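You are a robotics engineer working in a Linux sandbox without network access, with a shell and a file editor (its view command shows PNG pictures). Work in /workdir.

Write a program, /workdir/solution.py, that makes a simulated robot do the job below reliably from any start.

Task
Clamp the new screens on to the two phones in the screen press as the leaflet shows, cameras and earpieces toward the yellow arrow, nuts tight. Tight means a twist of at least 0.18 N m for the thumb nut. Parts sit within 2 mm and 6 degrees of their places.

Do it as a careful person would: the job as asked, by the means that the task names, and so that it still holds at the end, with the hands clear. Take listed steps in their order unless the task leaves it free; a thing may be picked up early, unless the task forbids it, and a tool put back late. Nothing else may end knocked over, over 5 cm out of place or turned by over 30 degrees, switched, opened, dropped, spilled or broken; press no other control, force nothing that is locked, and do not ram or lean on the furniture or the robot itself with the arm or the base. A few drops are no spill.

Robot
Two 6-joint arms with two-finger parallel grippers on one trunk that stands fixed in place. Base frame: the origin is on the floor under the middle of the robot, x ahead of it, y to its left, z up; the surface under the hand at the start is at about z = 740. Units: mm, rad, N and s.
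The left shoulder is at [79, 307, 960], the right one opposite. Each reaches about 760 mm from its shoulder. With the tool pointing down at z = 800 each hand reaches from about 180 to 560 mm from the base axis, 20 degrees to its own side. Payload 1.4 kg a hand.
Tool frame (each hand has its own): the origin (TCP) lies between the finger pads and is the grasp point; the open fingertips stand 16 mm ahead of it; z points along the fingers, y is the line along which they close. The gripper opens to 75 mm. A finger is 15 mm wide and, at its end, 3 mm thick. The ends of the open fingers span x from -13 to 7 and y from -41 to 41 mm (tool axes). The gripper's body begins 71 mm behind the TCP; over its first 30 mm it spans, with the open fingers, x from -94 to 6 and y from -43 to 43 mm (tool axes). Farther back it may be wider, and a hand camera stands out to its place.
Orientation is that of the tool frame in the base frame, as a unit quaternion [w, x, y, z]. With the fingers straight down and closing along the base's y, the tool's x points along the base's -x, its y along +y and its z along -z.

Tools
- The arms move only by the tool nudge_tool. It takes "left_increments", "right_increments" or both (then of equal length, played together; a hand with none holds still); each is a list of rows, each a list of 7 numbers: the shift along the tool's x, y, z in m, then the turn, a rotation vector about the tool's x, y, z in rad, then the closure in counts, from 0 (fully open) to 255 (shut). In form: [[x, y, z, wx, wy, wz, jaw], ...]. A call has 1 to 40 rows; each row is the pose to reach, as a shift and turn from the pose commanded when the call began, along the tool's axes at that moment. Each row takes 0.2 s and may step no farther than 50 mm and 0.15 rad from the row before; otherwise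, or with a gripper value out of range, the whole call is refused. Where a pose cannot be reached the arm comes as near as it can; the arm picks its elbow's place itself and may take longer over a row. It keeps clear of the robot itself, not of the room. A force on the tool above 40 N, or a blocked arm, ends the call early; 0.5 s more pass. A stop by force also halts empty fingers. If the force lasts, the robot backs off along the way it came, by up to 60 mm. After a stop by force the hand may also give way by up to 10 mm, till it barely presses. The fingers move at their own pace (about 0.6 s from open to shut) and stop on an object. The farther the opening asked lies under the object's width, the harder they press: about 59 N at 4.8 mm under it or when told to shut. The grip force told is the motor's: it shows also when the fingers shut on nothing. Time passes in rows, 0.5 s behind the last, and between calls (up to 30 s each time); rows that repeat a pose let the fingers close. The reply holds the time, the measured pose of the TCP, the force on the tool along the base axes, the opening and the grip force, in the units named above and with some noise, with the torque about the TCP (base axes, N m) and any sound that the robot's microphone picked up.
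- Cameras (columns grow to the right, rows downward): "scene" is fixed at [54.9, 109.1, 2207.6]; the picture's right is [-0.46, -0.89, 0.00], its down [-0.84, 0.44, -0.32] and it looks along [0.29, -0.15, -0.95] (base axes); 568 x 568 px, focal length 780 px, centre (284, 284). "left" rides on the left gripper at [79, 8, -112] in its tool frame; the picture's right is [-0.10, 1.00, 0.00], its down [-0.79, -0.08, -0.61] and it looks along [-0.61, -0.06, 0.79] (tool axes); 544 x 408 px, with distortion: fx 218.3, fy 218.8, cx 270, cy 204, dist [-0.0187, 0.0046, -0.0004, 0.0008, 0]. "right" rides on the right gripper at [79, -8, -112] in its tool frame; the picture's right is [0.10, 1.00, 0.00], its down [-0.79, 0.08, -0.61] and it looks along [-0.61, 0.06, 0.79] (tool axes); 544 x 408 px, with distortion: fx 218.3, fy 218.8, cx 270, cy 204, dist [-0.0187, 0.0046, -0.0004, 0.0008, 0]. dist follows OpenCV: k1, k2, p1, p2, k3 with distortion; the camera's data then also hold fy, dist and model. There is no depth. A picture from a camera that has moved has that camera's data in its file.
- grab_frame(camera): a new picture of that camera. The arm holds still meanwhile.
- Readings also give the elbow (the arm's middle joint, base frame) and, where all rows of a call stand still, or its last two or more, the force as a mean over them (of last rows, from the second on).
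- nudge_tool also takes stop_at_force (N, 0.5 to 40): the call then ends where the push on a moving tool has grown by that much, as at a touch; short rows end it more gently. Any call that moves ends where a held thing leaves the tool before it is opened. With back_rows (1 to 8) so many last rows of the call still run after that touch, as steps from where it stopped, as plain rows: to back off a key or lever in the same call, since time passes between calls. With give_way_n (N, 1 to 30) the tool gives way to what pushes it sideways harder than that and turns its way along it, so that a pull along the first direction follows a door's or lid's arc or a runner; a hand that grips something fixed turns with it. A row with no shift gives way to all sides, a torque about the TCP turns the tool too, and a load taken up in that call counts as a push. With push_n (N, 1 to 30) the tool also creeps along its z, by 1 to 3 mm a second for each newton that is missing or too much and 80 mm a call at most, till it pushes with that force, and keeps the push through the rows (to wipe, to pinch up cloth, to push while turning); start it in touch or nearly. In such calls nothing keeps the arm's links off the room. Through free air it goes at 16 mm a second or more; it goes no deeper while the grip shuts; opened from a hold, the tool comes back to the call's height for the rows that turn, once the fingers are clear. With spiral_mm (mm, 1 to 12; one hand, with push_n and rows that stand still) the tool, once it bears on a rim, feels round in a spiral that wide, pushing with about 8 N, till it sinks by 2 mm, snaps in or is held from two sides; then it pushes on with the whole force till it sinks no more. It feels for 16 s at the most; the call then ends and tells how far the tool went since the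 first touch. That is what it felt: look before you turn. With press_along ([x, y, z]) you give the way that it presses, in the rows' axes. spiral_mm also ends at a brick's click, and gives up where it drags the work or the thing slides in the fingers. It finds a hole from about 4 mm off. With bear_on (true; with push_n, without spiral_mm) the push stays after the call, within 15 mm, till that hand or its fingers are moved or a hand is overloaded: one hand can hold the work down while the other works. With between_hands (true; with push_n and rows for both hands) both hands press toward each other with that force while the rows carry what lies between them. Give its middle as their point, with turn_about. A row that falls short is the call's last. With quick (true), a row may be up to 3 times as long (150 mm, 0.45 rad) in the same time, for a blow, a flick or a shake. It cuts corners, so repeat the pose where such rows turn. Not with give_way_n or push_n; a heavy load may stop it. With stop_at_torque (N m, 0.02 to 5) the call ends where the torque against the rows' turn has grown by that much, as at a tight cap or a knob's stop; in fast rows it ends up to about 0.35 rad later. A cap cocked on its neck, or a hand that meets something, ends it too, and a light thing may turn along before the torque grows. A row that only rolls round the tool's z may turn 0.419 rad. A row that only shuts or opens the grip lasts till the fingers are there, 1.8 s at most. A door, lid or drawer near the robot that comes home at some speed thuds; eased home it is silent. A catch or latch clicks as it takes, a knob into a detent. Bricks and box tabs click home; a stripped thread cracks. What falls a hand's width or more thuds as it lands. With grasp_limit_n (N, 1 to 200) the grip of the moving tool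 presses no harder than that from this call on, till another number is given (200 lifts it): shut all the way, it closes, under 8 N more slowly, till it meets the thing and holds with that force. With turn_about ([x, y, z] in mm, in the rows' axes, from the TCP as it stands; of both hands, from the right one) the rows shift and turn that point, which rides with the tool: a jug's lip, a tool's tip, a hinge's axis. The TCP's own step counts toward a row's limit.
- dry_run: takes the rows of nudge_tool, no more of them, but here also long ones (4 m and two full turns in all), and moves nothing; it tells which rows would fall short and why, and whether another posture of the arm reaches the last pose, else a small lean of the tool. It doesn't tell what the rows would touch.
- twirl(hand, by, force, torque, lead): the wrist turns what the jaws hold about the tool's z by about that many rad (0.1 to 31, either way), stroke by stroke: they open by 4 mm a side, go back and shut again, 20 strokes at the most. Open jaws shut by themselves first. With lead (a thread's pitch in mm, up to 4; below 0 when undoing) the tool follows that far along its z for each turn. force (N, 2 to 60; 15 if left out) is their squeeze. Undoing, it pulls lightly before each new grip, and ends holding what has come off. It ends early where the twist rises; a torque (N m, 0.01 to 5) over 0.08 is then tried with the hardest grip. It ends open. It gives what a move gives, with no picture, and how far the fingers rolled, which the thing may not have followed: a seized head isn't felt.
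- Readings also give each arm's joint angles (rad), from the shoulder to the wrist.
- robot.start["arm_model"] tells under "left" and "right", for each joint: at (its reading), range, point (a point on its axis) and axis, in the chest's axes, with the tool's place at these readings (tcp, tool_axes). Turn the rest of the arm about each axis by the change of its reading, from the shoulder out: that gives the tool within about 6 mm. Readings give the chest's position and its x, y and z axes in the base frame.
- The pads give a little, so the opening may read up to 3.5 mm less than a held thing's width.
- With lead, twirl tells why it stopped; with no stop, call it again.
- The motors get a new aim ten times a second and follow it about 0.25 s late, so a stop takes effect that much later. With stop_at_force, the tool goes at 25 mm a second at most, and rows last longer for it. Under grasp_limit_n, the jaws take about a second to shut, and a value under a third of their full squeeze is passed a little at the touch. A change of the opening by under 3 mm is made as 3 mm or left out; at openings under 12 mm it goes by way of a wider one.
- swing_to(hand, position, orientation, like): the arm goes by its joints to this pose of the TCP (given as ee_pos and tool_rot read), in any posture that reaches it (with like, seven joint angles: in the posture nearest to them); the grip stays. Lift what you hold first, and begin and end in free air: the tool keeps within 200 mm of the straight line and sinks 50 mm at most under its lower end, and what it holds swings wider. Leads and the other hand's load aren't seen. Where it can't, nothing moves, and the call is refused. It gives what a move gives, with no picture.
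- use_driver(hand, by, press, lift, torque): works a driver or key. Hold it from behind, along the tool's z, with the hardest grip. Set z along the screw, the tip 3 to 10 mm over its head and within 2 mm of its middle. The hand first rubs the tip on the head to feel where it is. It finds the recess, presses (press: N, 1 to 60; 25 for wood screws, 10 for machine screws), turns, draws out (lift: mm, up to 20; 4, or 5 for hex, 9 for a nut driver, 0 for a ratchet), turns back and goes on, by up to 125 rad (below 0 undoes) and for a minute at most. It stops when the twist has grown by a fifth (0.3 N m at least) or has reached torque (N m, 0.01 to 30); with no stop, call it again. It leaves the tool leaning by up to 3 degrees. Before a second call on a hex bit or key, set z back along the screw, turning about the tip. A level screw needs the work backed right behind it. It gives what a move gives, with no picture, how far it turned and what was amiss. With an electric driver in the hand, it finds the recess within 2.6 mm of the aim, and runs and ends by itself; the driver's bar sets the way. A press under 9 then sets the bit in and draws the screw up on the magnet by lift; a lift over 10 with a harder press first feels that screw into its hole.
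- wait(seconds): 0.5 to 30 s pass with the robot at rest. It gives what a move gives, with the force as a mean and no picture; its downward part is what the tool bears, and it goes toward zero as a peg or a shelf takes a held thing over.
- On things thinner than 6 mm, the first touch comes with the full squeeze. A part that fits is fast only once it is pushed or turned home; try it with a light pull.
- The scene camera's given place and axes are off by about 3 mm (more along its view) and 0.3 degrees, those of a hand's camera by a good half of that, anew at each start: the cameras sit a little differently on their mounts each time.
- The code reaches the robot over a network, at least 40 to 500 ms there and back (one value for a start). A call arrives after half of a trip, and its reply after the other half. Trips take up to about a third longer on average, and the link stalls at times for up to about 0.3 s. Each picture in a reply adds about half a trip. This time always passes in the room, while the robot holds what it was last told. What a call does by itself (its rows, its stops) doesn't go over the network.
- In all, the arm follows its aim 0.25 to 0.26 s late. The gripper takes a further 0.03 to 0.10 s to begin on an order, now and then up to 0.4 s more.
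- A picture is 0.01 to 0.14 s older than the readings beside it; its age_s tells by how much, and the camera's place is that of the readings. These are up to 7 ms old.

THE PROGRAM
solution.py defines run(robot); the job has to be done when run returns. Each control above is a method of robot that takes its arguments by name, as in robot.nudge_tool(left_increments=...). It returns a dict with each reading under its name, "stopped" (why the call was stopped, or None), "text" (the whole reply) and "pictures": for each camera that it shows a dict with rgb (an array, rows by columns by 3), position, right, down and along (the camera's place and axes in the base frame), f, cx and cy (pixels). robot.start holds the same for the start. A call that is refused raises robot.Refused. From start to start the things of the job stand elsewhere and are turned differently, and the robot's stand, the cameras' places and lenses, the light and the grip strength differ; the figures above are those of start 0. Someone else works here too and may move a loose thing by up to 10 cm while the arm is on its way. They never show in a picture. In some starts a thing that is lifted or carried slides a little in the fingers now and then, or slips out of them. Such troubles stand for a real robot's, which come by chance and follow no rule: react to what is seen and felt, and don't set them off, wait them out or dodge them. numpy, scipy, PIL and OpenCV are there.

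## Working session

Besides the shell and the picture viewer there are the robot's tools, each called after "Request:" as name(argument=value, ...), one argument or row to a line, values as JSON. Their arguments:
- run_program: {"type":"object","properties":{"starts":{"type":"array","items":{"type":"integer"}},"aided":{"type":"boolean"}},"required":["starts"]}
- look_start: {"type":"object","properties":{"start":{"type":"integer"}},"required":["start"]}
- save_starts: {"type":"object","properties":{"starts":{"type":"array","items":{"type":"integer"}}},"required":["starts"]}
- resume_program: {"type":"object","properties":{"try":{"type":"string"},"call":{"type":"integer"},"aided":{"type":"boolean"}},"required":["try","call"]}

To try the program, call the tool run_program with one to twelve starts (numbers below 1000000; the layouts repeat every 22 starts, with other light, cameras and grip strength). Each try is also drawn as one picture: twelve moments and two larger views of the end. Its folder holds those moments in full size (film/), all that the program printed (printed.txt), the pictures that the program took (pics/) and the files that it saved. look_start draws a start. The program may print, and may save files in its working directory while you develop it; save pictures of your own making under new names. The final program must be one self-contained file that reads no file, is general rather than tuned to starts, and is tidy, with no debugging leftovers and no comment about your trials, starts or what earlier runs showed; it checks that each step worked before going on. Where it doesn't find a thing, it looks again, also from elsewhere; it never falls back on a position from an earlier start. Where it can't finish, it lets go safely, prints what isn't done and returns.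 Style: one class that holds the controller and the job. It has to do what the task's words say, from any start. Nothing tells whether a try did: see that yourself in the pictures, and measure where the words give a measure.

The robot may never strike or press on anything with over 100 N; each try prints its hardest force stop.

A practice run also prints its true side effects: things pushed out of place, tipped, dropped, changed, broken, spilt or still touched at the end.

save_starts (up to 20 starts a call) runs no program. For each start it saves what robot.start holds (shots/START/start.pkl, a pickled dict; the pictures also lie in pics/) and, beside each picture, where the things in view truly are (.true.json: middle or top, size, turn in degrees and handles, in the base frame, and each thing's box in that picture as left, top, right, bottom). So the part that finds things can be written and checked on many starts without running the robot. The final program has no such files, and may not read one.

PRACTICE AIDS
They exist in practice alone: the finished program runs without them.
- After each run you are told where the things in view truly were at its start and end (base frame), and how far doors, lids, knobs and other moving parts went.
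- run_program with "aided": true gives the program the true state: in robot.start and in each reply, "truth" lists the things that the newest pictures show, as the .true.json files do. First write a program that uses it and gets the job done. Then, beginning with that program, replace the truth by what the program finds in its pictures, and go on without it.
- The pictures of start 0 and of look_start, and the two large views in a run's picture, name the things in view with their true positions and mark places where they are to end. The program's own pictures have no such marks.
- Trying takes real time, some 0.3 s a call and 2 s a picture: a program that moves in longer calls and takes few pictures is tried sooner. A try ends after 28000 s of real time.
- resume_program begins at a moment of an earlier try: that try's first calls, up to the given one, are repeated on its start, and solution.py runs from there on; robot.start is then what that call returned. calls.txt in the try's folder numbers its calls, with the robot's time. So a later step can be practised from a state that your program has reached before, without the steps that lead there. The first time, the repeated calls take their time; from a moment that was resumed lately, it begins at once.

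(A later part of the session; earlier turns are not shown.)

```bash
cd /workdir && cat src/a_head.py src/b_map.py
```

```text
"""Clamps new screens on to two phones in a screen press.

The arms' readings are off by degrees, so the hand cameras do the measuring: outlines of
the parts are fitted to the pictures, and one Kalman filter joins the fits into a map of
the parts and a model of each arm's errors. Units are mm, rad and N. Poses are 4 x 4
matrices; a part's x runs along it toward the arrow, and z = 0 is its underside.
"""
import itertools
from functools import partial
from types import SimpleNamespace

import cv2
import numpy as np
from numpy.linalg import inv, norm, solve
from scipy.optimize import linear_sum_assignment
from scipy.spatial.transform import Rotation

DEG = np.pi / 180

# The press.
PLATE_TOP, BRACKET_TOP, POST_TOP, POST_X, BAY_Y = 14.0, 35.0, 62.7, 80.0, 46.0
RISER, BAR_TOP, THREAD_TOP, PITCH = 11.0, 48.3, 54.3, 1.0

# Colours as limits on log(red / green), log(blue / green) and brightness.
WOOD = np.array([140.0, 110.0, 76.0])
COLOURS = {
    "red": ((0.6, -0.5, 5), (9, 0.5, 999)),
    "blue": ((-9, 0.28, 5), (-0.22, 9, 999)),
    "green": ((-9, -0.8, 5), (-0.25, 0.08, 999)),
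    "board": ((-9, -0.8, 5), (-0.01, 0.2, 110)),
    "cream": ((-0.08, -0.62, 50), (0.25, -0.06, 999)),
    "yellow": ((-0.05, -9, 5), (0.6, -0.56, 999)),
    "slate": ((-0.2, -0.17, 18), (0.13, 0.25, 110)),
    "black": ((-0.26, -0.22, 0), (0.2, 0.38, 75)),
    "grey": ((-0.13, -0.18, 40), (0.12, 0.2, 999)),
    "white": ((-0.13, -0.15, 70), (0.12, 0.2, 999)),
    "wood": ((0.12, -0.62, 40), (0.4, -0.2, 999)),
}


def frame(shift=(0, 0, 0), turn=(0, 0, 0)):
    pose = np.eye(4)
    pose[:3, :3] = cv2.Rodrigues(np.array(turn, float))[0]
    pose[:3, 3] = shift
    return pose


def unpack(step):
    return frame(step[:3], step[3:])


def pack(pose):
    return np.r_[pose[:3, 3], Rotation.from_matrix(pose[:3, :3]).as_rotvec()]


def spin(angle):
    return frame(turn=(0, 0, angle))


def raised(pose, height):
    return frame((0, 0, height)) @ pose


def heading(pose):
    return np.arctan2(pose[1, 0], pose[0, 0])


def apply(pose, points):
    return np.asarray(points) @ pose[:3, :3].T + pose[:3, 3]


def adjoint(pose):
    """Takes a small motion in the pose's own axes to the axes of its parent."""
    matrix = np.zeros((6, 6))
    matrix[:3, :3] = matrix[3:, 3:] = pose[:3, :3]
    matrix[:3, 3:] = np.cross(pose[:3, 3], pose[:3, :3].T).T
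    return matrix


def spread(x, y, z, roll, pitch, yaw):
    """Six lengths and angles, the angles given in degrees."""
    return np.array([x, y, z, roll * DEG, pitch * DEG, yaw * DEG])


# The arm: where each joint sits on the link before it, and its axis.
LINKS = [((0, 0, 0), 2), ((20, 0, 0), 1), ((0, 0, 264), 1), ((245, 0, 60), 1), ((74, 0, 0), 2), ((0, 0, 0), 0)]
FLANGE = frame((166.3, 0, -44), (0, np.pi / 2, 0))
UPPER_ARM, FOREARM, STRAIGHT = 264.0, np.hypot(245, 60), np.arctan2(60, 245) - np.pi / 2


def forward(shoulder, joints):
    """The tool's pose, and the motion that each joint gives (columns, base frame)."""
    pose, origins, axes = frame(shoulder), [], []
    for (shift, axis), angle in zip(LINKS, joints):
        pose = pose @ frame(shift, np.eye(3)[axis] * angle)
        origins.append(pose[:3, 3])
        axes.append(pose[:3, axis])
    return pose @ FLANGE, np.c_[np.cross(origins, axes), axes].T


def inverse(shoulder, pose):
    """Joint angles for a tool pose; the elbow comes out straight where it is too far."""
    wrist = (pose @ inv(FLANGE))[:3, 3] - shoulder
    swing = np.arctan2(wrist[1], wrist[0])
    hand = spin(-swing) @ pose
    side, pitch = np.arcsin(np.clip(hand[1, 2], -1, 1)), np.arctan2(-hand[2, 2], hand[0, 2])
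    out, up = norm(wrist[:2]) - 20 - 74 * np.cos(pitch), wrist[2] + 74 * np.sin(pitch)
    bend = np.arccos(np.clip((out**2 + up**2 - UPPER_ARM**2 - FOREARM**2) / (2 * UPPER_ARM * FOREARM), -1, 1))
    lift = np.arctan2(out, up) - np.arctan2(FOREARM * np.sin(bend), UPPER_ARM + FOREARM * np.cos(bend))
    elbow = bend + STRAIGHT
    rest = spin(-side) @ frame(turn=(0, -pitch, 0)) @ hand
    return np.array([swing, lift, elbow, pitch - lift - elbow, side, np.arctan2(rest[2, 1], rest[1, 1])])


def hand_pose(point, yaw=0.0, lean=0.0):
    """Fingers down, then leaning so that they point forward, then turned about the vertical."""
    return frame(point, (0, 0, yaw)) @ frame(turn=(0, np.pi - lean, 0))


def box(x0, x1, y0, y1):
    (x0, x1), (y0, y1) = sorted((x0, x1)), sorted((y0, y1))
    return np.array([[x0, y0], [x1, y0], [x1, y1], [x0, y1]], float)


def rounded(half_x, half_y, radius):
    corners = np.repeat([(1, 1), (-1, 1), (-1, -1), (1, -1)], 5, axis=0) * [half_x - radius, half_y - radius]
    angles = (np.arange(4)[:, None] + np.linspace(0, 1, 5)).ravel() * np.pi / 2
    return corners + radius * np.c_[np.cos(angles), np.sin(angles)]


def disc(x, y, radius, sides=12):
    angles = np.arange(sides) * 2 * np.pi / sides
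    return (x, y) + radius / np.cos(np.pi / sides) * np.c_[np.cos(angles), np.sin(angles)]


def prism(outline, bottom, top, colour=None, hole=False, noise=1.0):
    """A convex piece of a part, with points along its upper edge. Without a colour it only hides others."""
    points, along = [], []
    corners = outline[::-1] if hole else outline
    for start, side in zip(corners, np.roll(corners, -1, 0) - corners):
        count = max(1, round(norm(side) ** 0.75 / 1.5))
        points += [(*(start + side * (i + 0.5) / count), top) for i in range(count)]
        along += [(*(side / norm(side)), 0)] * count
    return SimpleNamespace(outline=outline, bottom=bottom, top=top, colour=colour, hole=hole, noise=noise,
                           points=np.array(points), along=np.array(along))


def mark(outline, height, colour, noise=1.0):
    return prism(outline, height, height, colour, noise=noise)


def holes(places, radius, height, colour):
    return [prism(disc(x, 0, radius), height, height, colour, hole=True) for x in places]


def press_shape():
    paint = PLATE_TOP + 0.2
    return [prism(box(-99.9, 99.9, -89.7, 89.7), 0, PLATE_TOP - 0.5, "slate"),
            mark(box(-65, 65, 31, 61), paint, "blue"),
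            mark(box(-65, 65, -61, -31), paint, "red"),
            mark(np.array([[70.3, -13.1], [92.5, 0], [70.3, 13.1]]), paint, "yellow"),
            *[prism(disc(x, y, 3), PLATE_TOP, POST_TOP) for x in (POST_X, -POST_X) for y in (BAY_Y, -BAY_Y)]]


def mould_shape(colour):
    pieces = [prism(rounded(92.1, 18, 5), 0, 8, colour), *holes((POST_X, -POST_X), 3.5, 8, colour)]
    for x, y in itertools.product((1, -1), repeat=2):
        pieces += [prism(box(45.5 * x, 63.5 * x, 18 * y, 32.5 * y), 0, 8),
                   prism(box(45.5 * x, 63.5 * x, 29.8 * y, 32.5 * y), 8, 21, colour),
                   prism(box(60.8 * x, 63.5 * x, 14.5 * y, 32.5 * y), 8, 21, colour)]
    return pieces


def phone_shape(colour):
    return [prism(rounded(59, 28, 6.5), 0, 6.4), mark(rounded(58.2, 27.1, 6), 6.45, "cream", 1.2),
            mark(rounded(56.2, 25.1, 4), 6.5, "board", 1.2), mark(box(-42.6, 24.6, -23, 23), 6.5, colour, 1.2),
            mark(box(29.3, 50.6, -2.5, 20), 6.5, "white")]


def screen_shape(colour):
    display = [mark(box(-53.7, 47.7, -25.05, 25.05), 2.7, "black")] if colour == "white" else []
    return [prism(rounded(59, 28, 6.7), 0, 2.7, colour), *display]


def pad_shape():
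    return [prism(rounded(59, 28, 7), 0, 7.2, "green")]


def bar_shape():
    return [prism(rounded(92, 15, 5), 0, 10, "grey"), *holes((POST_X, -POST_X), 3.5, 10, "grey")]


def nut_shape():
    return [prism(disc(0, 0, 13.65, 32), 4.8, 16, "yellow"), *holes((0,), 3.3, 16, "yellow")]


# A finger's corners in the tool frame (y outward from its pad), and the lines that outline it.
FINGER = np.array([(7, 0, 16), (7, 2.8, 16), (7.1, 7.6, -11.3), (6.9, 23.3, -48.1), (15.6, 17.6, -62),
                   (-7.3, 0, 14.5), (-36, 0, -27), (15, 0, -70)])
FINGER_LINES = [(1, 2, 8), (2, 3, 16), (3, 4, 5), (6, 5, 16)]
RACK = np.array([(26.8, -30, -74.1), (26.8, 30, -74.1)])


def lattice(low, high, pitch):
    axes = [np.linspace(a, b, int(np.ceil((b - a) / pitch)) + 1) for a, b in zip(low, high)]
    return np.array(list(itertools.product(*axes)))


# Points that fill a finger, and the rest of the hand with its camera.
FINGER_POINTS = np.vstack([lattice((-7.3 - 0.68 * (16 - z), 0, z), (7, np.interp(-z, (-16, 11, 48), (2.8, 7.6, 23)), z), 6)
                           for z in (16, 12, 8, 3, -3, -11, -20, -30, -40, -50, -60)])
CAMERA = (79, 0, -112)
BODY_POINTS = np.vstack([lattice((-94, -46, -101), (10, 46, -71), 12), lattice((-84, -40, -200), (-4, 40, -101), 25),
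                         lattice((0, -12, -124), (65, 12, -108), 10),
                         apply(frame(CAMERA, (0, -0.66, 0)), lattice((-14, -22, -19), (14, 22, 9), 10))])
PLATFORM = np.array([(-80, -440, 780), (168, 440, 853)])


def box_distance(points, low, high):
    beyond = np.maximum(low - points, points - high)
    return norm(np.maximum(beyond, 0), axis=1) + np.minimum(beyond.max(1), 0)


def eased(rows):
    """Shares of a move, row by row, that starts and ends gently."""
    return (1 - np.cos(np.linspace(0, np.pi, int(np.ceil(rows)) + 1)[1:])) / 2


def blend(start, end, share):
    step = pack(inv(start) @ end)
    return start @ unpack(share * step)


def project(picture, points):
    """Pixels of points given in the camera's frame."""
    x, y = np.moveaxis(points[..., :2] / np.maximum(points[..., 2:], 5), -1, 0)
    k1, k2, p1, p2, k3 = picture.get("dist", np.zeros(5))
    r = np.minimum(x * x + y * y, 4)
    bulge = 1 + r * (k1 + r * (k2 + r * k3)) + 2 * np.clip(p1 * y + p2 * x, -0.01, 0.01)
    return np.stack([picture["f"] * (x * bulge + p2 * r) + picture["cx"] - 0.5,
                     picture.get("fy", picture["f"]) * (y * bulge + p1 * r) + picture["cy"] - 0.5], -1)


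def sample(image, pixels, how=cv2.INTER_LINEAR):
    pixels = pixels.astype(np.float32)
    if pixels.ndim == 2:
        return sample(image, pixels[None], how)[0]
    return cv2.remap(image, pixels[..., 0], pixels[..., 1], how)


def limits(colour):
    bounds = np.array(COLOURS[colour], np.float32)
    bounds[:, 2] = np.log(bounds[:, 2] + 2) / 4
    return bounds


def belongs(tints, bounds):
    """How surely (0 to 1) each tint lies within a colour's limits."""
    margin = np.minimum(tints - bounds[..., 0, :], bounds[..., 1, :] - tints)
    return np.clip(0.5 + np.minimum(np.minimum(margin[..., 0], margin[..., 1]), margin[..., 2]) / 0.1, 0, 1)


def contrast(inner, outer):
    step = norm(inner - outer, axis=-1)
    return step / (step + 0.12 * norm(inner + outer, axis=-1) + 0.005)


def fill(image, pixels, value):
    cv2.fillPoly(image, [np.round(pixels * 8).astype(np.int32)], value, shift=3)


def hull(pixels):
    return cv2.convexHull(pixels.astype(np.float32))[:, 0]


def select(edges, chosen):
    return SimpleNamespace(**{name: values[chosen] for name, values in vars(edges).items()})


class ScreenPressJob:
    """Finds the parts, drives both arms and stacks the two bays of the press."""

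    ARM_ERROR = spread(1.5, 1.5, 1.5, 0.3, 0.3, 0.3)
    FRICTION = np.array([4, 14, 5, 7, 8, 7]) * 1e-3
    SIDESTEP = np.array([9, 0, 0, 0, -22, 20]) * 1e-3
    STIFFNESS = np.array([80, 80, 80, 10, 10, 10]) * 1e3
    JOINT_LOW = np.array([-1.5, -1.4, STRAIGHT + 0.3, -1.46, -1.46, -1.98])
    JOINT_HIGH = np.array([1.5, 1.9, 1.41, 1.46, 1.46, 1.98])
    CRUISE = 85.0
    TIP_HEIGHT = {"mould": 1.5, "phone": -0.5, "screen": -0.3, "pad": 1.3, "bar": 2.0, "nut": 5.0}
    SQUEEZE = {"mould": 40, "phone": 18, "screen": 10, "pad": 12, "bar": 45, "nut": 25}
    NUT_SQUEEZE, NUT_TORQUE = 42, 0.38
    MOST_LEAN = {"mould": 35, "phone": 40, "screen": 40, "pad": 40, "bar": 35, "nut": 35}

    def __init__(self, robot):
        self.robot, self.reply = robot, robot.start
        self.nodes, self.cov = [], np.zeros((0, 0))
        self.table = self.add_node(None, frame((0, 0, 740)), spread(0, 0, 7, 0.1, 0.1, 0))
        self.arms = [self.add_arm("right", -1), self.add_arm("left", 1)]
        self.things, self.spots, self.wall = [], [], -380.0
        self.press = self.add_thing("press", press_shape())
        self.phones = [self.add_thing("phone", phone_shape(c), c, RISER) for c in ("blue", "red")]
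        self.moulds = [self.add_thing("mould", mould_shape(c), c) for c in ("blue", "red")]
        self.pads = [self.add_thing("pad", pad_shape()) for _ in range(2)]
        self.screens = [self.add_thing("screen", screen_shape(c), c, RISER) for c in ("white", "black")][::-1]
        self.bars = [self.add_thing("bar", bar_shape()) for _ in range(2)]
        self.nuts = [self.add_thing("nut", nut_shape()) for _ in range(4)]

    # The map: a tree of frames whose errors share one covariance.

    def add_states(self, sigmas):
        first = len(self.cov)
        self.cov = np.pad(self.cov, (0, len(sigmas)))
        self.cov[first:, first:] = np.diag(np.square(sigmas))
        return slice(first, len(self.cov))

    def add_node(self, parent, local, sigmas, arm=None):
        node = SimpleNamespace(number=len(self.nodes), parent=parent, local=local, arm=arm,
                               states=self.add_states(sigmas))
        self.nodes.append(node)
        return node

    def add_arm(self, name, side):
        arm = SimpleNamespace(name=name, side=side, shoulder=np.array([60, 300 * side, 960.0]),
                              errors=np.zeros(12), sag=np.zeros(6), gains=None, held=None, jaw=0,
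                              anchored=False, parked=False, surveyed=False)
        arm.states = self.add_states(np.array([1.5, 2.5, 3, 3, 3, 3, 0, 0.7, 1.5, 3, 3, 3]) * DEG)
        arm.command = self.read_pose(arm)
        arm.joints = inverse(arm.shoulder, arm.command)
        arm.mounts = [inv(self.read_pose(arm)) @ self.camera_pose(self.reply["pictures"][name])]
        arm.tool = self.add_node(None, np.eye(4), self.ARM_ERROR, arm)
        arm.camera = self.add_node(arm.tool, arm.mounts[0], spread(1.8, 1.8, 2.5, 0.15, 0.15, 0.15))
        return arm

    def add_thing(self, kind, pieces, colour="", rest=0.0):
        thing = self.add_node(self.table, np.eye(4), np.zeros(6))
        vars(thing).update(kind=kind, name=f"{colour} {kind}".strip(), pieces=pieces, rest=rest, found=False, known=False, last=None,
                           size=np.r_[2 * pieces[0].outline.max(0), pieces[0].top], stances=[], done=False, tight=False)
        self.things.append(thing)
        return thing

    def read_pose(self, arm):
        w, x, y, z = self.reply[f"{arm.name}_tool_rot"]
        return frame(self.reply[f"{arm.name}_ee_pos"], Rotation.from_quat([x, y, z, w]).as_rotvec())

    def opening(self, arm):
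        return self.reply[f"{arm.name}_gripper_width"]

    @staticmethod
    def camera_pose(picture):
        axes = np.array([picture["right"], picture["down"], picture["along"]]).T
        return frame(picture["position"], Rotation.from_matrix(axes).as_rotvec())

    @staticmethod
    def error_terms(arm, joints):
        """How an arm's offsets and its give under its own weight add to its joint angles."""
        pose, motions = forward(arm.shoulder, joints)
        centre = apply(pose, (-44, 0, -130))
        drop = -(motions[2] + np.cross(motions[3:].T, centre)[:, 2]) / 300
        return np.c_[np.eye(6), np.diag(drop - [0, 1, 1, 0, 0, 0])]

    def locate(self, node):
        """A frame's pose in the base frame, and how each state moves it."""
        if node.parent is not None:
            base, jacobian = self.locate(node.parent)
        else:
            base, jacobian = np.eye(4), np.zeros((6, len(self.cov)))
        if node.arm is not None:
            arm = node.arm
            terms = self.error_terms(arm, arm.joints)
            base, motions = forward(arm.shoulder, arm.joints + terms @ arm.errors)
            jacobian[:, arm.states] = motions @ terms
        pose = base @ node.local
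        jacobian[:, node.states] += adjoint(pose)
        return pose, jacobian

    def pose(self, node):
        return self.locate(node)[0]

    def relate(self, node, other):
        """The node's pose in the other's frame, and how each state moves it in its own axes."""
        (pose, jacobian), (base, base_jacobian) = self.locate(node), self.locate(other)
        return inv(base) @ pose, adjoint(inv(pose)) @ (jacobian - base_jacobian)

    def attach(self, node, parent):
        change = np.eye(len(self.cov))
        node.local, change[node.states] = self.relate(node, parent)
        node.parent, self.cov = parent, change @ self.cov @ change.T

    def loosen(self, node, sigmas, keep=1.0):
        self.cov[node.states] *= keep
        self.cov[:, node.states] *= keep
        self.cov[node.states, node.states] += np.diag(np.square(sigmas))

    def fuse(self, node, other, information, pull):
        """Takes in a measurement of the node's pose in the other's frame, in information form."""
        before, jacobian = self.relate(node, other)
        link = self.cov @ jacobian.T
        prior = jacobian @ link
        gain = link @ inv(np.eye(6) + information @ prior)
        goal = before @ unpack(jacobian @ gain @ pull)
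        for _ in range(2):
            step = link @ solve(prior + 1e-12 * np.eye(6), pack(inv(self.relate(node, other)[0]) @ goal))
            for each in self.nodes:
                each.local = each.local @ unpack(step[each.states])
            for arm in self.arms:
                arm.errors = arm.errors + step[arm.states]
        self.cov = self.cov - gain @ information @ link.T
        self.cov = (self.cov + self.cov.T) / 2

    def note_joints(self, arm, joints):
        """Takes in new joint readings; the unexplained part of the arm's error fades as it moves."""
        keep = 0.93 * np.exp(-norm(joints - arm.joints) / 0.1)
        arm.joints = joints
        arm.tool.local = unpack(keep * pack(arm.tool.local))
        self.loosen(arm.tool, self.ARM_ERROR * np.sqrt(1 - keep**2), keep)
```

```bash
cd /workdir && cat src/c_see.py
```

```text
    # Seeing.

    def take_view(self, arm):
        picture = self.robot.grab_frame(camera=arm.name)["pictures"][arm.name]
        camera = self.camera_pose(picture)
        if len(arm.mounts) < 30:
            arm.mounts.append(inv(self.read_pose(arm)) @ camera)
        self.note_joints(arm, inverse(arm.shoulder, camera @ inv(np.mean(arm.mounts, 0))))
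        rgb = np.asarray(picture["rgb"], np.float32)
        if arm.gains is None:
            red, blue = rgb[..., 0] / (rgb[..., 1] + 1), rgb[..., 2] / (rgb[..., 1] + 1)
            wood = rgb[(red > 1.17) & (red < 1.75) & (blue > 0.4) & (blue < 0.8) & (rgb[..., 1] > 45)]
            arm.gains = WOOD / np.median(wood, 0) if len(wood) > 2000 else None
        if arm.gains is not None:
            rgb = rgb * arm.gains.astype(np.float32)
        smooth = cv2.GaussianBlur(rgb, (0, 0), 0.6)
        logs = np.log(smooth + 6)
        tints = np.dstack([logs[..., 0] - logs[..., 1], logs[..., 2] - logs[..., 1], np.log(smooth.mean(2) + 2) / 4])
        return SimpleNamespace(arm=arm, picture=picture, light=(rgb / 255) ** 2.2, tints=tints,
                               free=self.free_pixels(arm, picture), fits={})

    def free_pixels(self, arm, picture):
        """Marks the pixels that the gripper does not cover."""
        tool = inv(arm.camera.local)
        free = np.zeros(picture["rgb"].shape[:2], np.uint8)
        free[1:-1, 1:-1] = 1
        for side in (1, -1):
            finger = (FINGER + (0, self.opening(arm) / 2, 0)) * (1, side, 1)
            fill(free, hull(project(picture, apply(tool, finger))), 0)
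        a, b = project(picture, apply(tool, RACK))
        a, b = 3 * a - 2 * b, 3 * b - 2 * a
        fill(free, np.array([a, b, b + (0, 999), a + (0, 999)]), 0)
        return cv2.erode(free, np.ones((7, 7), np.uint8))

    def draw_labels(self, view):
        """Paints the known pieces from the lowest up; gives their numbers as a picture, and the pieces."""
        camera = inv(self.pose(view.arm.camera))
        poses = [(thing, self.pose(thing)) for thing in self.things if thing.found]
        order = sorted(((thing, piece, pose) for thing, pose in poses for piece in thing.pieces),
                       key=lambda entry: entry[2][2, 3] + entry[1].top)
        labels = np.zeros(view.free.shape, np.uint8)
        for number, (_, piece, pose) in enumerate(order, 1):
            top = np.r_[piece.points, np.c_[piece.outline, np.full(len(piece.outline), piece.top)]]
            points = apply(camera @ pose, np.r_[top, top - (0, 0, piece.top - piece.bottom)])
            points = points[points[:, 2] > 15]
            if len(points) > 2:
                fill(labels, hull(project(view.picture, points)), number)
        return labels, order

    @staticmethod
    def trace(view, pose, points, along):
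        """Pixels of edge points, and the outward direction at each."""
        pixels = project(view.picture, apply(pose, points))
        tangent = project(view.picture, apply(pose, points + 0.05 * along)) - pixels
        return pixels, tangent[:, ::-1] * (-1, 1) / (norm(tangent, axis=1, keepdims=True) + 1e-12)

    def visible_edges(self, view, thing, drawing):
        """The edge points of a thing that should show, and their share of its outline."""
        labels, order = drawing
        pose = self.relate(thing, view.arm.camera)[0]
        colours = np.array([""] + [piece.colour or "" for _, piece, _ in order])
        foreign = np.array([False] + [owner is not thing for owner, _, _ in order])
        bevelled, afloat = thing.kind in ("press", "screen"), thing is view.arm.held or thing.kind == "nut"
        rows, shown = [], []
        for number, (owner, piece, _) in enumerate(order, 1):
            if owner is not thing or piece.colour is None:
                continue
            under = piece.points - (0, 0, piece.top - piece.bottom)
            pixels, out = self.trace(view, pose, piece.points, piece.along)
            lower = project(view.picture, apply(pose, under))
            wall = ((lower - pixels) * out).sum(1)
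            for points, at, is_top in ((piece.points, pixels, True), (under, lower, False)):
                inner, outer = (sample(labels, at + step * out, cv2.INTER_NEAREST) for step in (-1.5, 2))
                free = (sample(view.free, at, cv2.INTER_NEAREST) > 0) & (apply(pose, points)[:, 2] > 25)
                blends = (colours[outer] == piece.colour) & (outer != number) & (not piece.hole)
                crease = (wall > 2.2) & is_top
                seen = free & (inner <= number) & (outer <= number) & (crease | ~blends)
                if is_top:
                    shown += list(free & ~(foreign[inner] & (inner > number)))
                    noise = np.where(crease, 2.5 if bevelled else 1.2, 1 + 2 * np.maximum(wall - 0.2, 0))
                else:
                    seen &= (wall > 2.2) & (piece is thing.pieces[0] and afloat and not bevelled)
                    noise = np.full(len(wall), 1.5)
                noise, beyond = noise * piece.noise, np.where(crease, 1, 0 if piece.hole else -1)
                trust = np.where(crease | (not is_top), 0.3, 1) / noise
                bounds = np.tile(limits(piece.colour), (len(wall), 1, 1))
                rows.append([values[seen] for values in (points, piece.along, noise, trust, beyond, bounds)])
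        names = ("points", "along", "noise", "trust", "beyond", "bounds")
        edges = SimpleNamespace(**{name: np.concatenate(values) for name, values in zip(names, zip(*rows))})
        rays = inv(pose)[:3, 3] - edges.points
        gloss = 0.3 if thing.kind in ("screen", "bar", "nut") and thing.known else 0.1
        edges.sheen = gloss + (0.8 - gloss) * (1 - np.abs(rays[:, 2:]) / norm(rays, axis=1, keepdims=True)) ** 2
        return edges, np.mean(shown)

    @staticmethod
    def edge_score(edges, light_in, light_out, like_in, like_out):
        """How well pairs of pixels on either side of a line suit each edge point; colours pale at low angles."""
        beyond = edges.beyond[:, None]
        outside = np.where(beyond > 0, 0.3 + 0.7 * like_out, np.where(beyond < 0, 1 - 0.55 * like_out, 0.8))
        return contrast(light_in, light_out) * (edges.sheen + (1 - edges.sheen) * like_in) * outside

    def best_shift(self, view, edges, pose, reach):
        """Slides the whole outline over the picture; gives the edge points where it suits best."""
        pixels, out = self.trace(view, pose, edges.points, edges.along)
        steps = np.arange(-(reach // 2), reach // 2 + 1) * 2.0
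        shifts = np.stack(np.meshgrid(steps, steps), -1).reshape(-1, 2)
        few = slice(None, None, 1 + len(pixels) // 90)
        some = select(edges, few)
        sides = [(pixels + step * out)[few, None] + shifts for step in (-1.7, 1.7)]
        score = self.edge_score(some, *[sample(view.light, at) for at in sides],
                                *[belongs(sample(view.tints, at), some.bounds[:, None]) for at in sides])
        score = np.where(sample(view.free, sides[0], cv2.INTER_NEAREST) > 0, score, 0.2)
        best = shifts[np.argmax(score.mean(0) * (1 - 0.1 * (norm(shifts, axis=1) / reach) ** 2))]
        return pixels + best, out, np.ones(len(pixels), bool)

    def match_edges(self, view, edges, pose, reach):
        """Seeks each edge point's edge along its normal, to a fraction of a pixel."""
        pixels, out = self.trace(view, pose, edges.points, edges.along)
        steps = np.arange(-reach - 2, reach + 2.1, 0.5)
        line = pixels[:, None] + steps[:, None] * out[:, None]
        lines = [line + out[:, None, ::-1] * (aside, -aside) for aside in (-1.2, 0, 1.2)]
        light = sum(sample(view.light, line, cv2.INTER_CUBIC) for line in lines) / 3
        like = belongs(sum(sample(view.tints, line) for line in lines) / 3, edges.bounds[:, None])
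        slope = norm(light[:, 4:] + light[:, 3:-1] - light[:, 1:-3] - light[:, :-4], axis=2)
        before, here, after = slope[:, 1:-3], slope[:, 2:-2], slope[:, 3:-1]
        score = self.edge_score(edges, light[:, 1:-7], light[:, 7:-1], like[:, 1:-7], like[:, 7:-1])
        score *= (here >= before) & (here >= after) & (here >= slope[:, :-4]) & (here >= slope[:, 4:])
        at = np.arange(len(pixels)), np.argmax(score * np.exp(-0.7 * (steps[4:-4] / reach) ** 2), 1)
        bend = np.minimum(before[at] - 2 * here[at] + after[at], -1e-9)
        offset = steps[4:-4][at[1]] + np.clip(0.25 * (before[at] - after[at]) / bend, -0.3, 0.3)
        found = pixels + offset[:, None] * out
        return found, out, (score[at] > 0.15) & (sample(view.free, found, cv2.INTER_NEAREST) > 0)

    def fit(self, view, edges, start, prior):
        """Fits a pose to the edges. A seventh unknown lets all edges seem a little swollen."""
        def misses(pose, found, out):
            points = apply(pose, edges.points)
            ray = points[:, :2] / points[:, 2:]
            push = np.c_[out, -(out * ray).sum(1)] * view.picture["f"] / points[:, 2:] @ pose[:3, :3]
            return (((found - project(view.picture, points)) * out).sum(1),
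                    np.c_[push, np.cross(edges.points, push), np.ones(len(push))])

        slopes = misses(start, *self.trace(view, start, edges.points, edges.along))[1][:, :6]
        doubt = np.sqrt(np.median(((slopes @ prior) * slopes).sum(1)))
        stiffness = np.diag(np.full(7, 1 / 0.15**2))
        stiffness[:6, :6] = inv(prior)
        state = np.zeros(7)
        for reach in (None, 7, 4, 2.5, 1.5, 1.5) if doubt > 1.3 else (3, 2, 1.5, 1.5):
            pose = start @ unpack(state[:6])
            found, out, good = (self.match_edges(view, edges, pose, reach) if reach
                                else self.best_shift(view, edges, pose, np.clip(2.5 * doubt, 6, 30)))
            scale = (reach or 12) / 4 * edges.noise
            for _ in range(3):
                miss, slopes = misses(start @ unpack(state[:6]), found, out)
                miss -= state[6]
                weights = good / (scale**2 + miss**2) / (1 + len(miss) / 100)
                information = slopes.T @ (slopes * weights[:, None])
                pull = slopes.T @ (weights * miss) + information @ state
                state = solve(information + stiffness, pull)
        good &= np.abs(miss) < edges.noise * np.clip(start[2, 3] / 300, 0.75, 1)
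        swell = information[:6, 6] / (information[6, 6] + stiffness[6, 6])
        return SimpleNamespace(information=information[:6, :6] - np.outer(swell, information[6, :6]),
                               pull=pull[:6] - swell * pull[6], step=state[:6],
                               quality=np.average(good, weights=edges.trust))

    def measure(self, view, thing, drawing, slack):
        """Fits a thing where the map has it, and with more slack if that suits the picture better."""
        edges, share = self.visible_edges(view, thing, drawing)
        if len(edges.points) < 15 or share < 0.15:
            return None
        start, jacobian = self.relate(thing, view.arm.camera)
        tight = jacobian @ self.cov @ jacobian.T
        loose = tight + np.diag(np.square(slack))
        fit = self.fit(view, edges, start, tight + np.diag(np.square(slack / 6)))
        if fit.quality < 0.9 and slack.any():
            other = self.fit(view, edges, start, loose)
            fit = other if other.quality > fit.quality + 0.08 else fit
        gains = [fit.pull @ cov @ solve(np.eye(6) + fit.information @ cov, fit.pull) for cov in (loose, tight)]
        fit.share, fit.moved, fit.strain = share, gains[0] - gains[1] > 20, fit.step @ solve(loose, fit.step)
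        return fit

    def regain(self, view, thing, slack):
        """Tries a thing farther along its length and, in the fingers, tipped; leaves it where it fits best."""
        local, trials = thing.local, []
        pitches = (0, -7, 7, -14, 14) if thing is view.arm.held else (0,)
        for shift, pitch in itertools.product((0, -6, 6, -12, 12, -18, 18), pitches):
            thing.local = local @ frame((shift, 0, 0), (0, pitch * DEG, 0))
            fit = self.measure(view, thing, self.draw_labels(view), slack)
            if fit is not None and fit.quality > 0.7 and fit.strain < 20 and fit.share > 0.4:
                fit.moved = True
                trials.append((fit, thing.local))
        fit, thing.local = max(trials, key=lambda trial: trial[0].quality, default=(None, local))
        return fit

    def track(self, view, first=()):
        """Refits the known things that are in view, the given ones and the nearest ones first."""
        arm, drawing = view.arm, self.draw_labels(view)
        eye = self.pose(arm.tool)[:3, 3]
        others = sorted((thing for thing in self.things if thing.found and thing not in first),
                        key=lambda thing: norm(self.pose(thing)[:3, 3] - eye) - thing.size[:2].sum())
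        for thing in [*first, *others]:
            if len(view.fits) >= len(first) + 5:
                break
            slack = spread(3, 0.6, 2, 2, 5, 1.5) if thing is arm.held else spread(4, 4, 0.3, 0.2, 0.2, 3)
            fit = self.measure(view, thing, drawing, slack)
            least = 0.45 if thing.name == "black screen" and thing.parent is not self.table else 0.55
            if fit is not None and fit.quality < 0.62 and thing in first and thing is not self.press and not thing.done:
                fit = self.regain(view, thing, slack) or fit
            if fit is None or fit.quality < least or fit.strain > 45 or (fit.moved and fit.share < 0.4):
                continue
            arm_in_doubt = thing is not arm.held and all(self.nodes[number] is arm.held for number in view.fits)
            if fit.moved and arm_in_doubt:
                self.loosen(arm.tool, 2.5 * self.ARM_ERROR)
            elif fit.moved and thing.done and thing not in first:
                continue
            self.loosen(thing, slack if fit.moved and not thing.done else slack / 40)
            self.fuse(thing, arm.camera, fit.information, fit.pull)
            view.fits[thing.number] = fit
            if fit.moved or norm(fit.step[:3]) > 1:
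                drawing = self.draw_labels(view)

    def fit_fingers(self, view):
        """Measures where the camera sits on the hand from the outline of the open fingers."""
        arm, points, along = view.arm, [], []
        for side, (a, b, count) in itertools.product((1, -1), FINGER_LINES):
            a, b = (FINGER[[a, b]] + (0, self.opening(arm) / 2, 0)) * (1, side, 1)
            points += [a + (b - a) * share for share in np.linspace(0.1, 0.9, count)]
            along += [side * (a - b) / norm(a - b)] * count
        ones = np.ones(len(points))
        edges = SimpleNamespace(points=np.array(points), along=np.array(along), noise=1.5 * ones, trust=ones,
                                beyond=-ones, sheen=0.1 * ones[:, None], bounds=limits("black") * ones[:, None, None])
        whole = SimpleNamespace(**{**vars(view), "free": np.ones_like(view.free)})
        start, jacobian = self.relate(arm.tool, arm.camera)
        fit = self.fit(whole, edges, start, jacobian @ self.cov @ jacobian.T + np.diag([1, 1, 1, 0, 0, 0]))
        if fit.quality > 0.6:
            self.fuse(arm.tool, arm.camera, fit.information, fit.pull)
            view.free = self.free_pixels(arm, view.picture)
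        return fit

    def candidates(self, view, thing, rest):
        """Poses on the table at which the thing's colours, seen from above, suit the picture."""
        cell, half = 3.0, int(norm(thing.size[:2]) / 6) + 5
        ground = np.stack(np.meshgrid(np.arange(100, 820, cell), np.arange(-720, 600, cell), rest + thing.size[2]), -1)
        ground = ground[:, :, 0]
        points = apply(self.relate(self.table, view.arm.camera)[0], ground)
        pixels = project(view.picture, points)
        seen = (sample(view.free, pixels, cv2.INTER_NEAREST) > 0) & (points[..., 2] > 25)
        seen &= norm(points, axis=2) < 560
        if not seen.any():
            return []
        window = np.ix_(seen.any(1), seen.any(0))
        ground, seen, tints = ground[window], seen[window], sample(view.tints, pixels[window])
        colours = sorted({piece.colour for piece in thing.pieces} - {None, "slate", "cream"})
        maps = [np.where(seen, belongs(tints, limits(colour)), 0.3).astype(np.float32) for colour in colours]
        yaws = np.arange(0, {"nut": 1, "press": 360, "phone": 360}.get(thing.kind, 180), 6) * DEG
        scores = np.zeros((len(yaws), *seen.shape), np.float32)
        for score, yaw in zip(scores, yaws):
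            plan = np.zeros((2 * half + 1,) * 2, np.uint8)
            for piece in thing.pieces:
                if piece.colour in colours:
                    fill(plan, piece.outline @ spin(yaw)[:2, :2].T / cell + half, colours.index(piece.colour) + 1)
            areas = [(plan == number + 1).astype(np.float32) for number in range(len(colours))]
            rings = [cv2.dilate(area, np.ones((5, 5))) - area for area in areas]
            suits = [cv2.filter2D(like, -1, area / max(area.sum(), 1) - ring / max(ring.sum(), 1))
                     for area, ring, like in zip(areas, rings, maps)]
            weights = np.sqrt([area.sum() for area in areas])
            score += np.minimum(np.average(suits, 0, weights), suits[weights.argmax()] + 0.05)
        best, poses = scores.max(0) * (np.abs(ground[..., :2]) > PLATFORM[1, :2] + 12).any(2), []
        while len(poses) < 6 and best.max() > 0.35:
            at = np.unravel_index(best.argmax(), best.shape)
            poses.append(frame((*ground[at][:2], rest), (0, 0, yaws[scores[:, at[0], at[1]].argmax()])))
            best[norm(ground - ground[at], axis=2) < 0.8 * thing.size[1]] = 0
        return poses + [pose @ spin(np.pi) for pose in poses if thing.name == "white screen"]

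    def owner(self, view, drawing, point):
        """The known thing that the picture shows at this point over the table, if any."""
        labels, order = drawing
        pixel = project(view.picture, apply(self.relate(self.table, view.arm.camera)[0], [point]))
        number = sample(labels, pixel, cv2.INTER_NEAREST)[0]
        return order[number - 1][0] if number else None

    def guesses(self, view, thing):
        """Sets of poses at which to try a thing, each with its spread, the likeliest first.
        One that was lost may have stayed, been moved, or fallen on top of others and aslant."""
        def free(pose, stacked):
            owner = self.owner(view, drawing, apply(pose, thing.size * (0, 0, 1)))
            return owner is None or (stacked and owner.kind != thing.kind)

        drawing, lost, tilt = self.draw_labels(view), thing.last is not None, 2 if thing.kind == "nut" else 7
        if lost and free(thing.last, True):
            yield [thing.last], spread(2, 2, 1, 1, 1, 2)
        for rests in ((0, RISER), (24, 36, 48)) if lost else ((thing.rest,),):
            poses = [pose for rest in rests for pose in self.candidates(view, thing, rest) if free(pose, lost)]
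            poses = [pose for pose in poses if pose[2, 3] <= RISER or not self.fits_at(thing, self.pose(self.table) @ pose)]
            yield poses, spread(6, 6, 5, tilt, tilt, 4) if lost else spread(6, 6, 0.3, 0.2, 0.2, 4)

    def search(self, view, thing):
        """Seeks a thing anywhere in a view, and puts it on the map if its outline fits."""
        def suppose(pose):
            thing.parent, thing.local, thing.found = self.table, pose, True
            self.loosen(thing, sigmas, keep=0)

        for poses, sigmas in self.guesses(view, thing):
            trials = []
            for pose in poses:
                suppose(pose)
                fit = self.measure(view, thing, self.draw_labels(view), np.zeros(6))
                least = 0.76 if thing.kind == "nut" and thing.last is not None else 0.66
                if fit and fit.share > 0.5 and fit.quality > (least if fit.share > 0.72 else 0.9) and fit.strain < 30:
                    trials.append((fit, pose))
                self.debug("candidate", thing, pose, fit)
            thing.found = False
            if trials:
                fit, pose = max(trials, key=lambda trial: trial[0].quality - trial[0].strain / 200)
                suppose(pose)
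                self.loosen(thing, spread(150, 150, 0, 0, 0, 40))
                self.fuse(thing, view.arm.camera, fit.information, fit.pull)
                view.fits[thing.number], thing.known = fit, True
                return

    def debug(self, *a):
        pass
```

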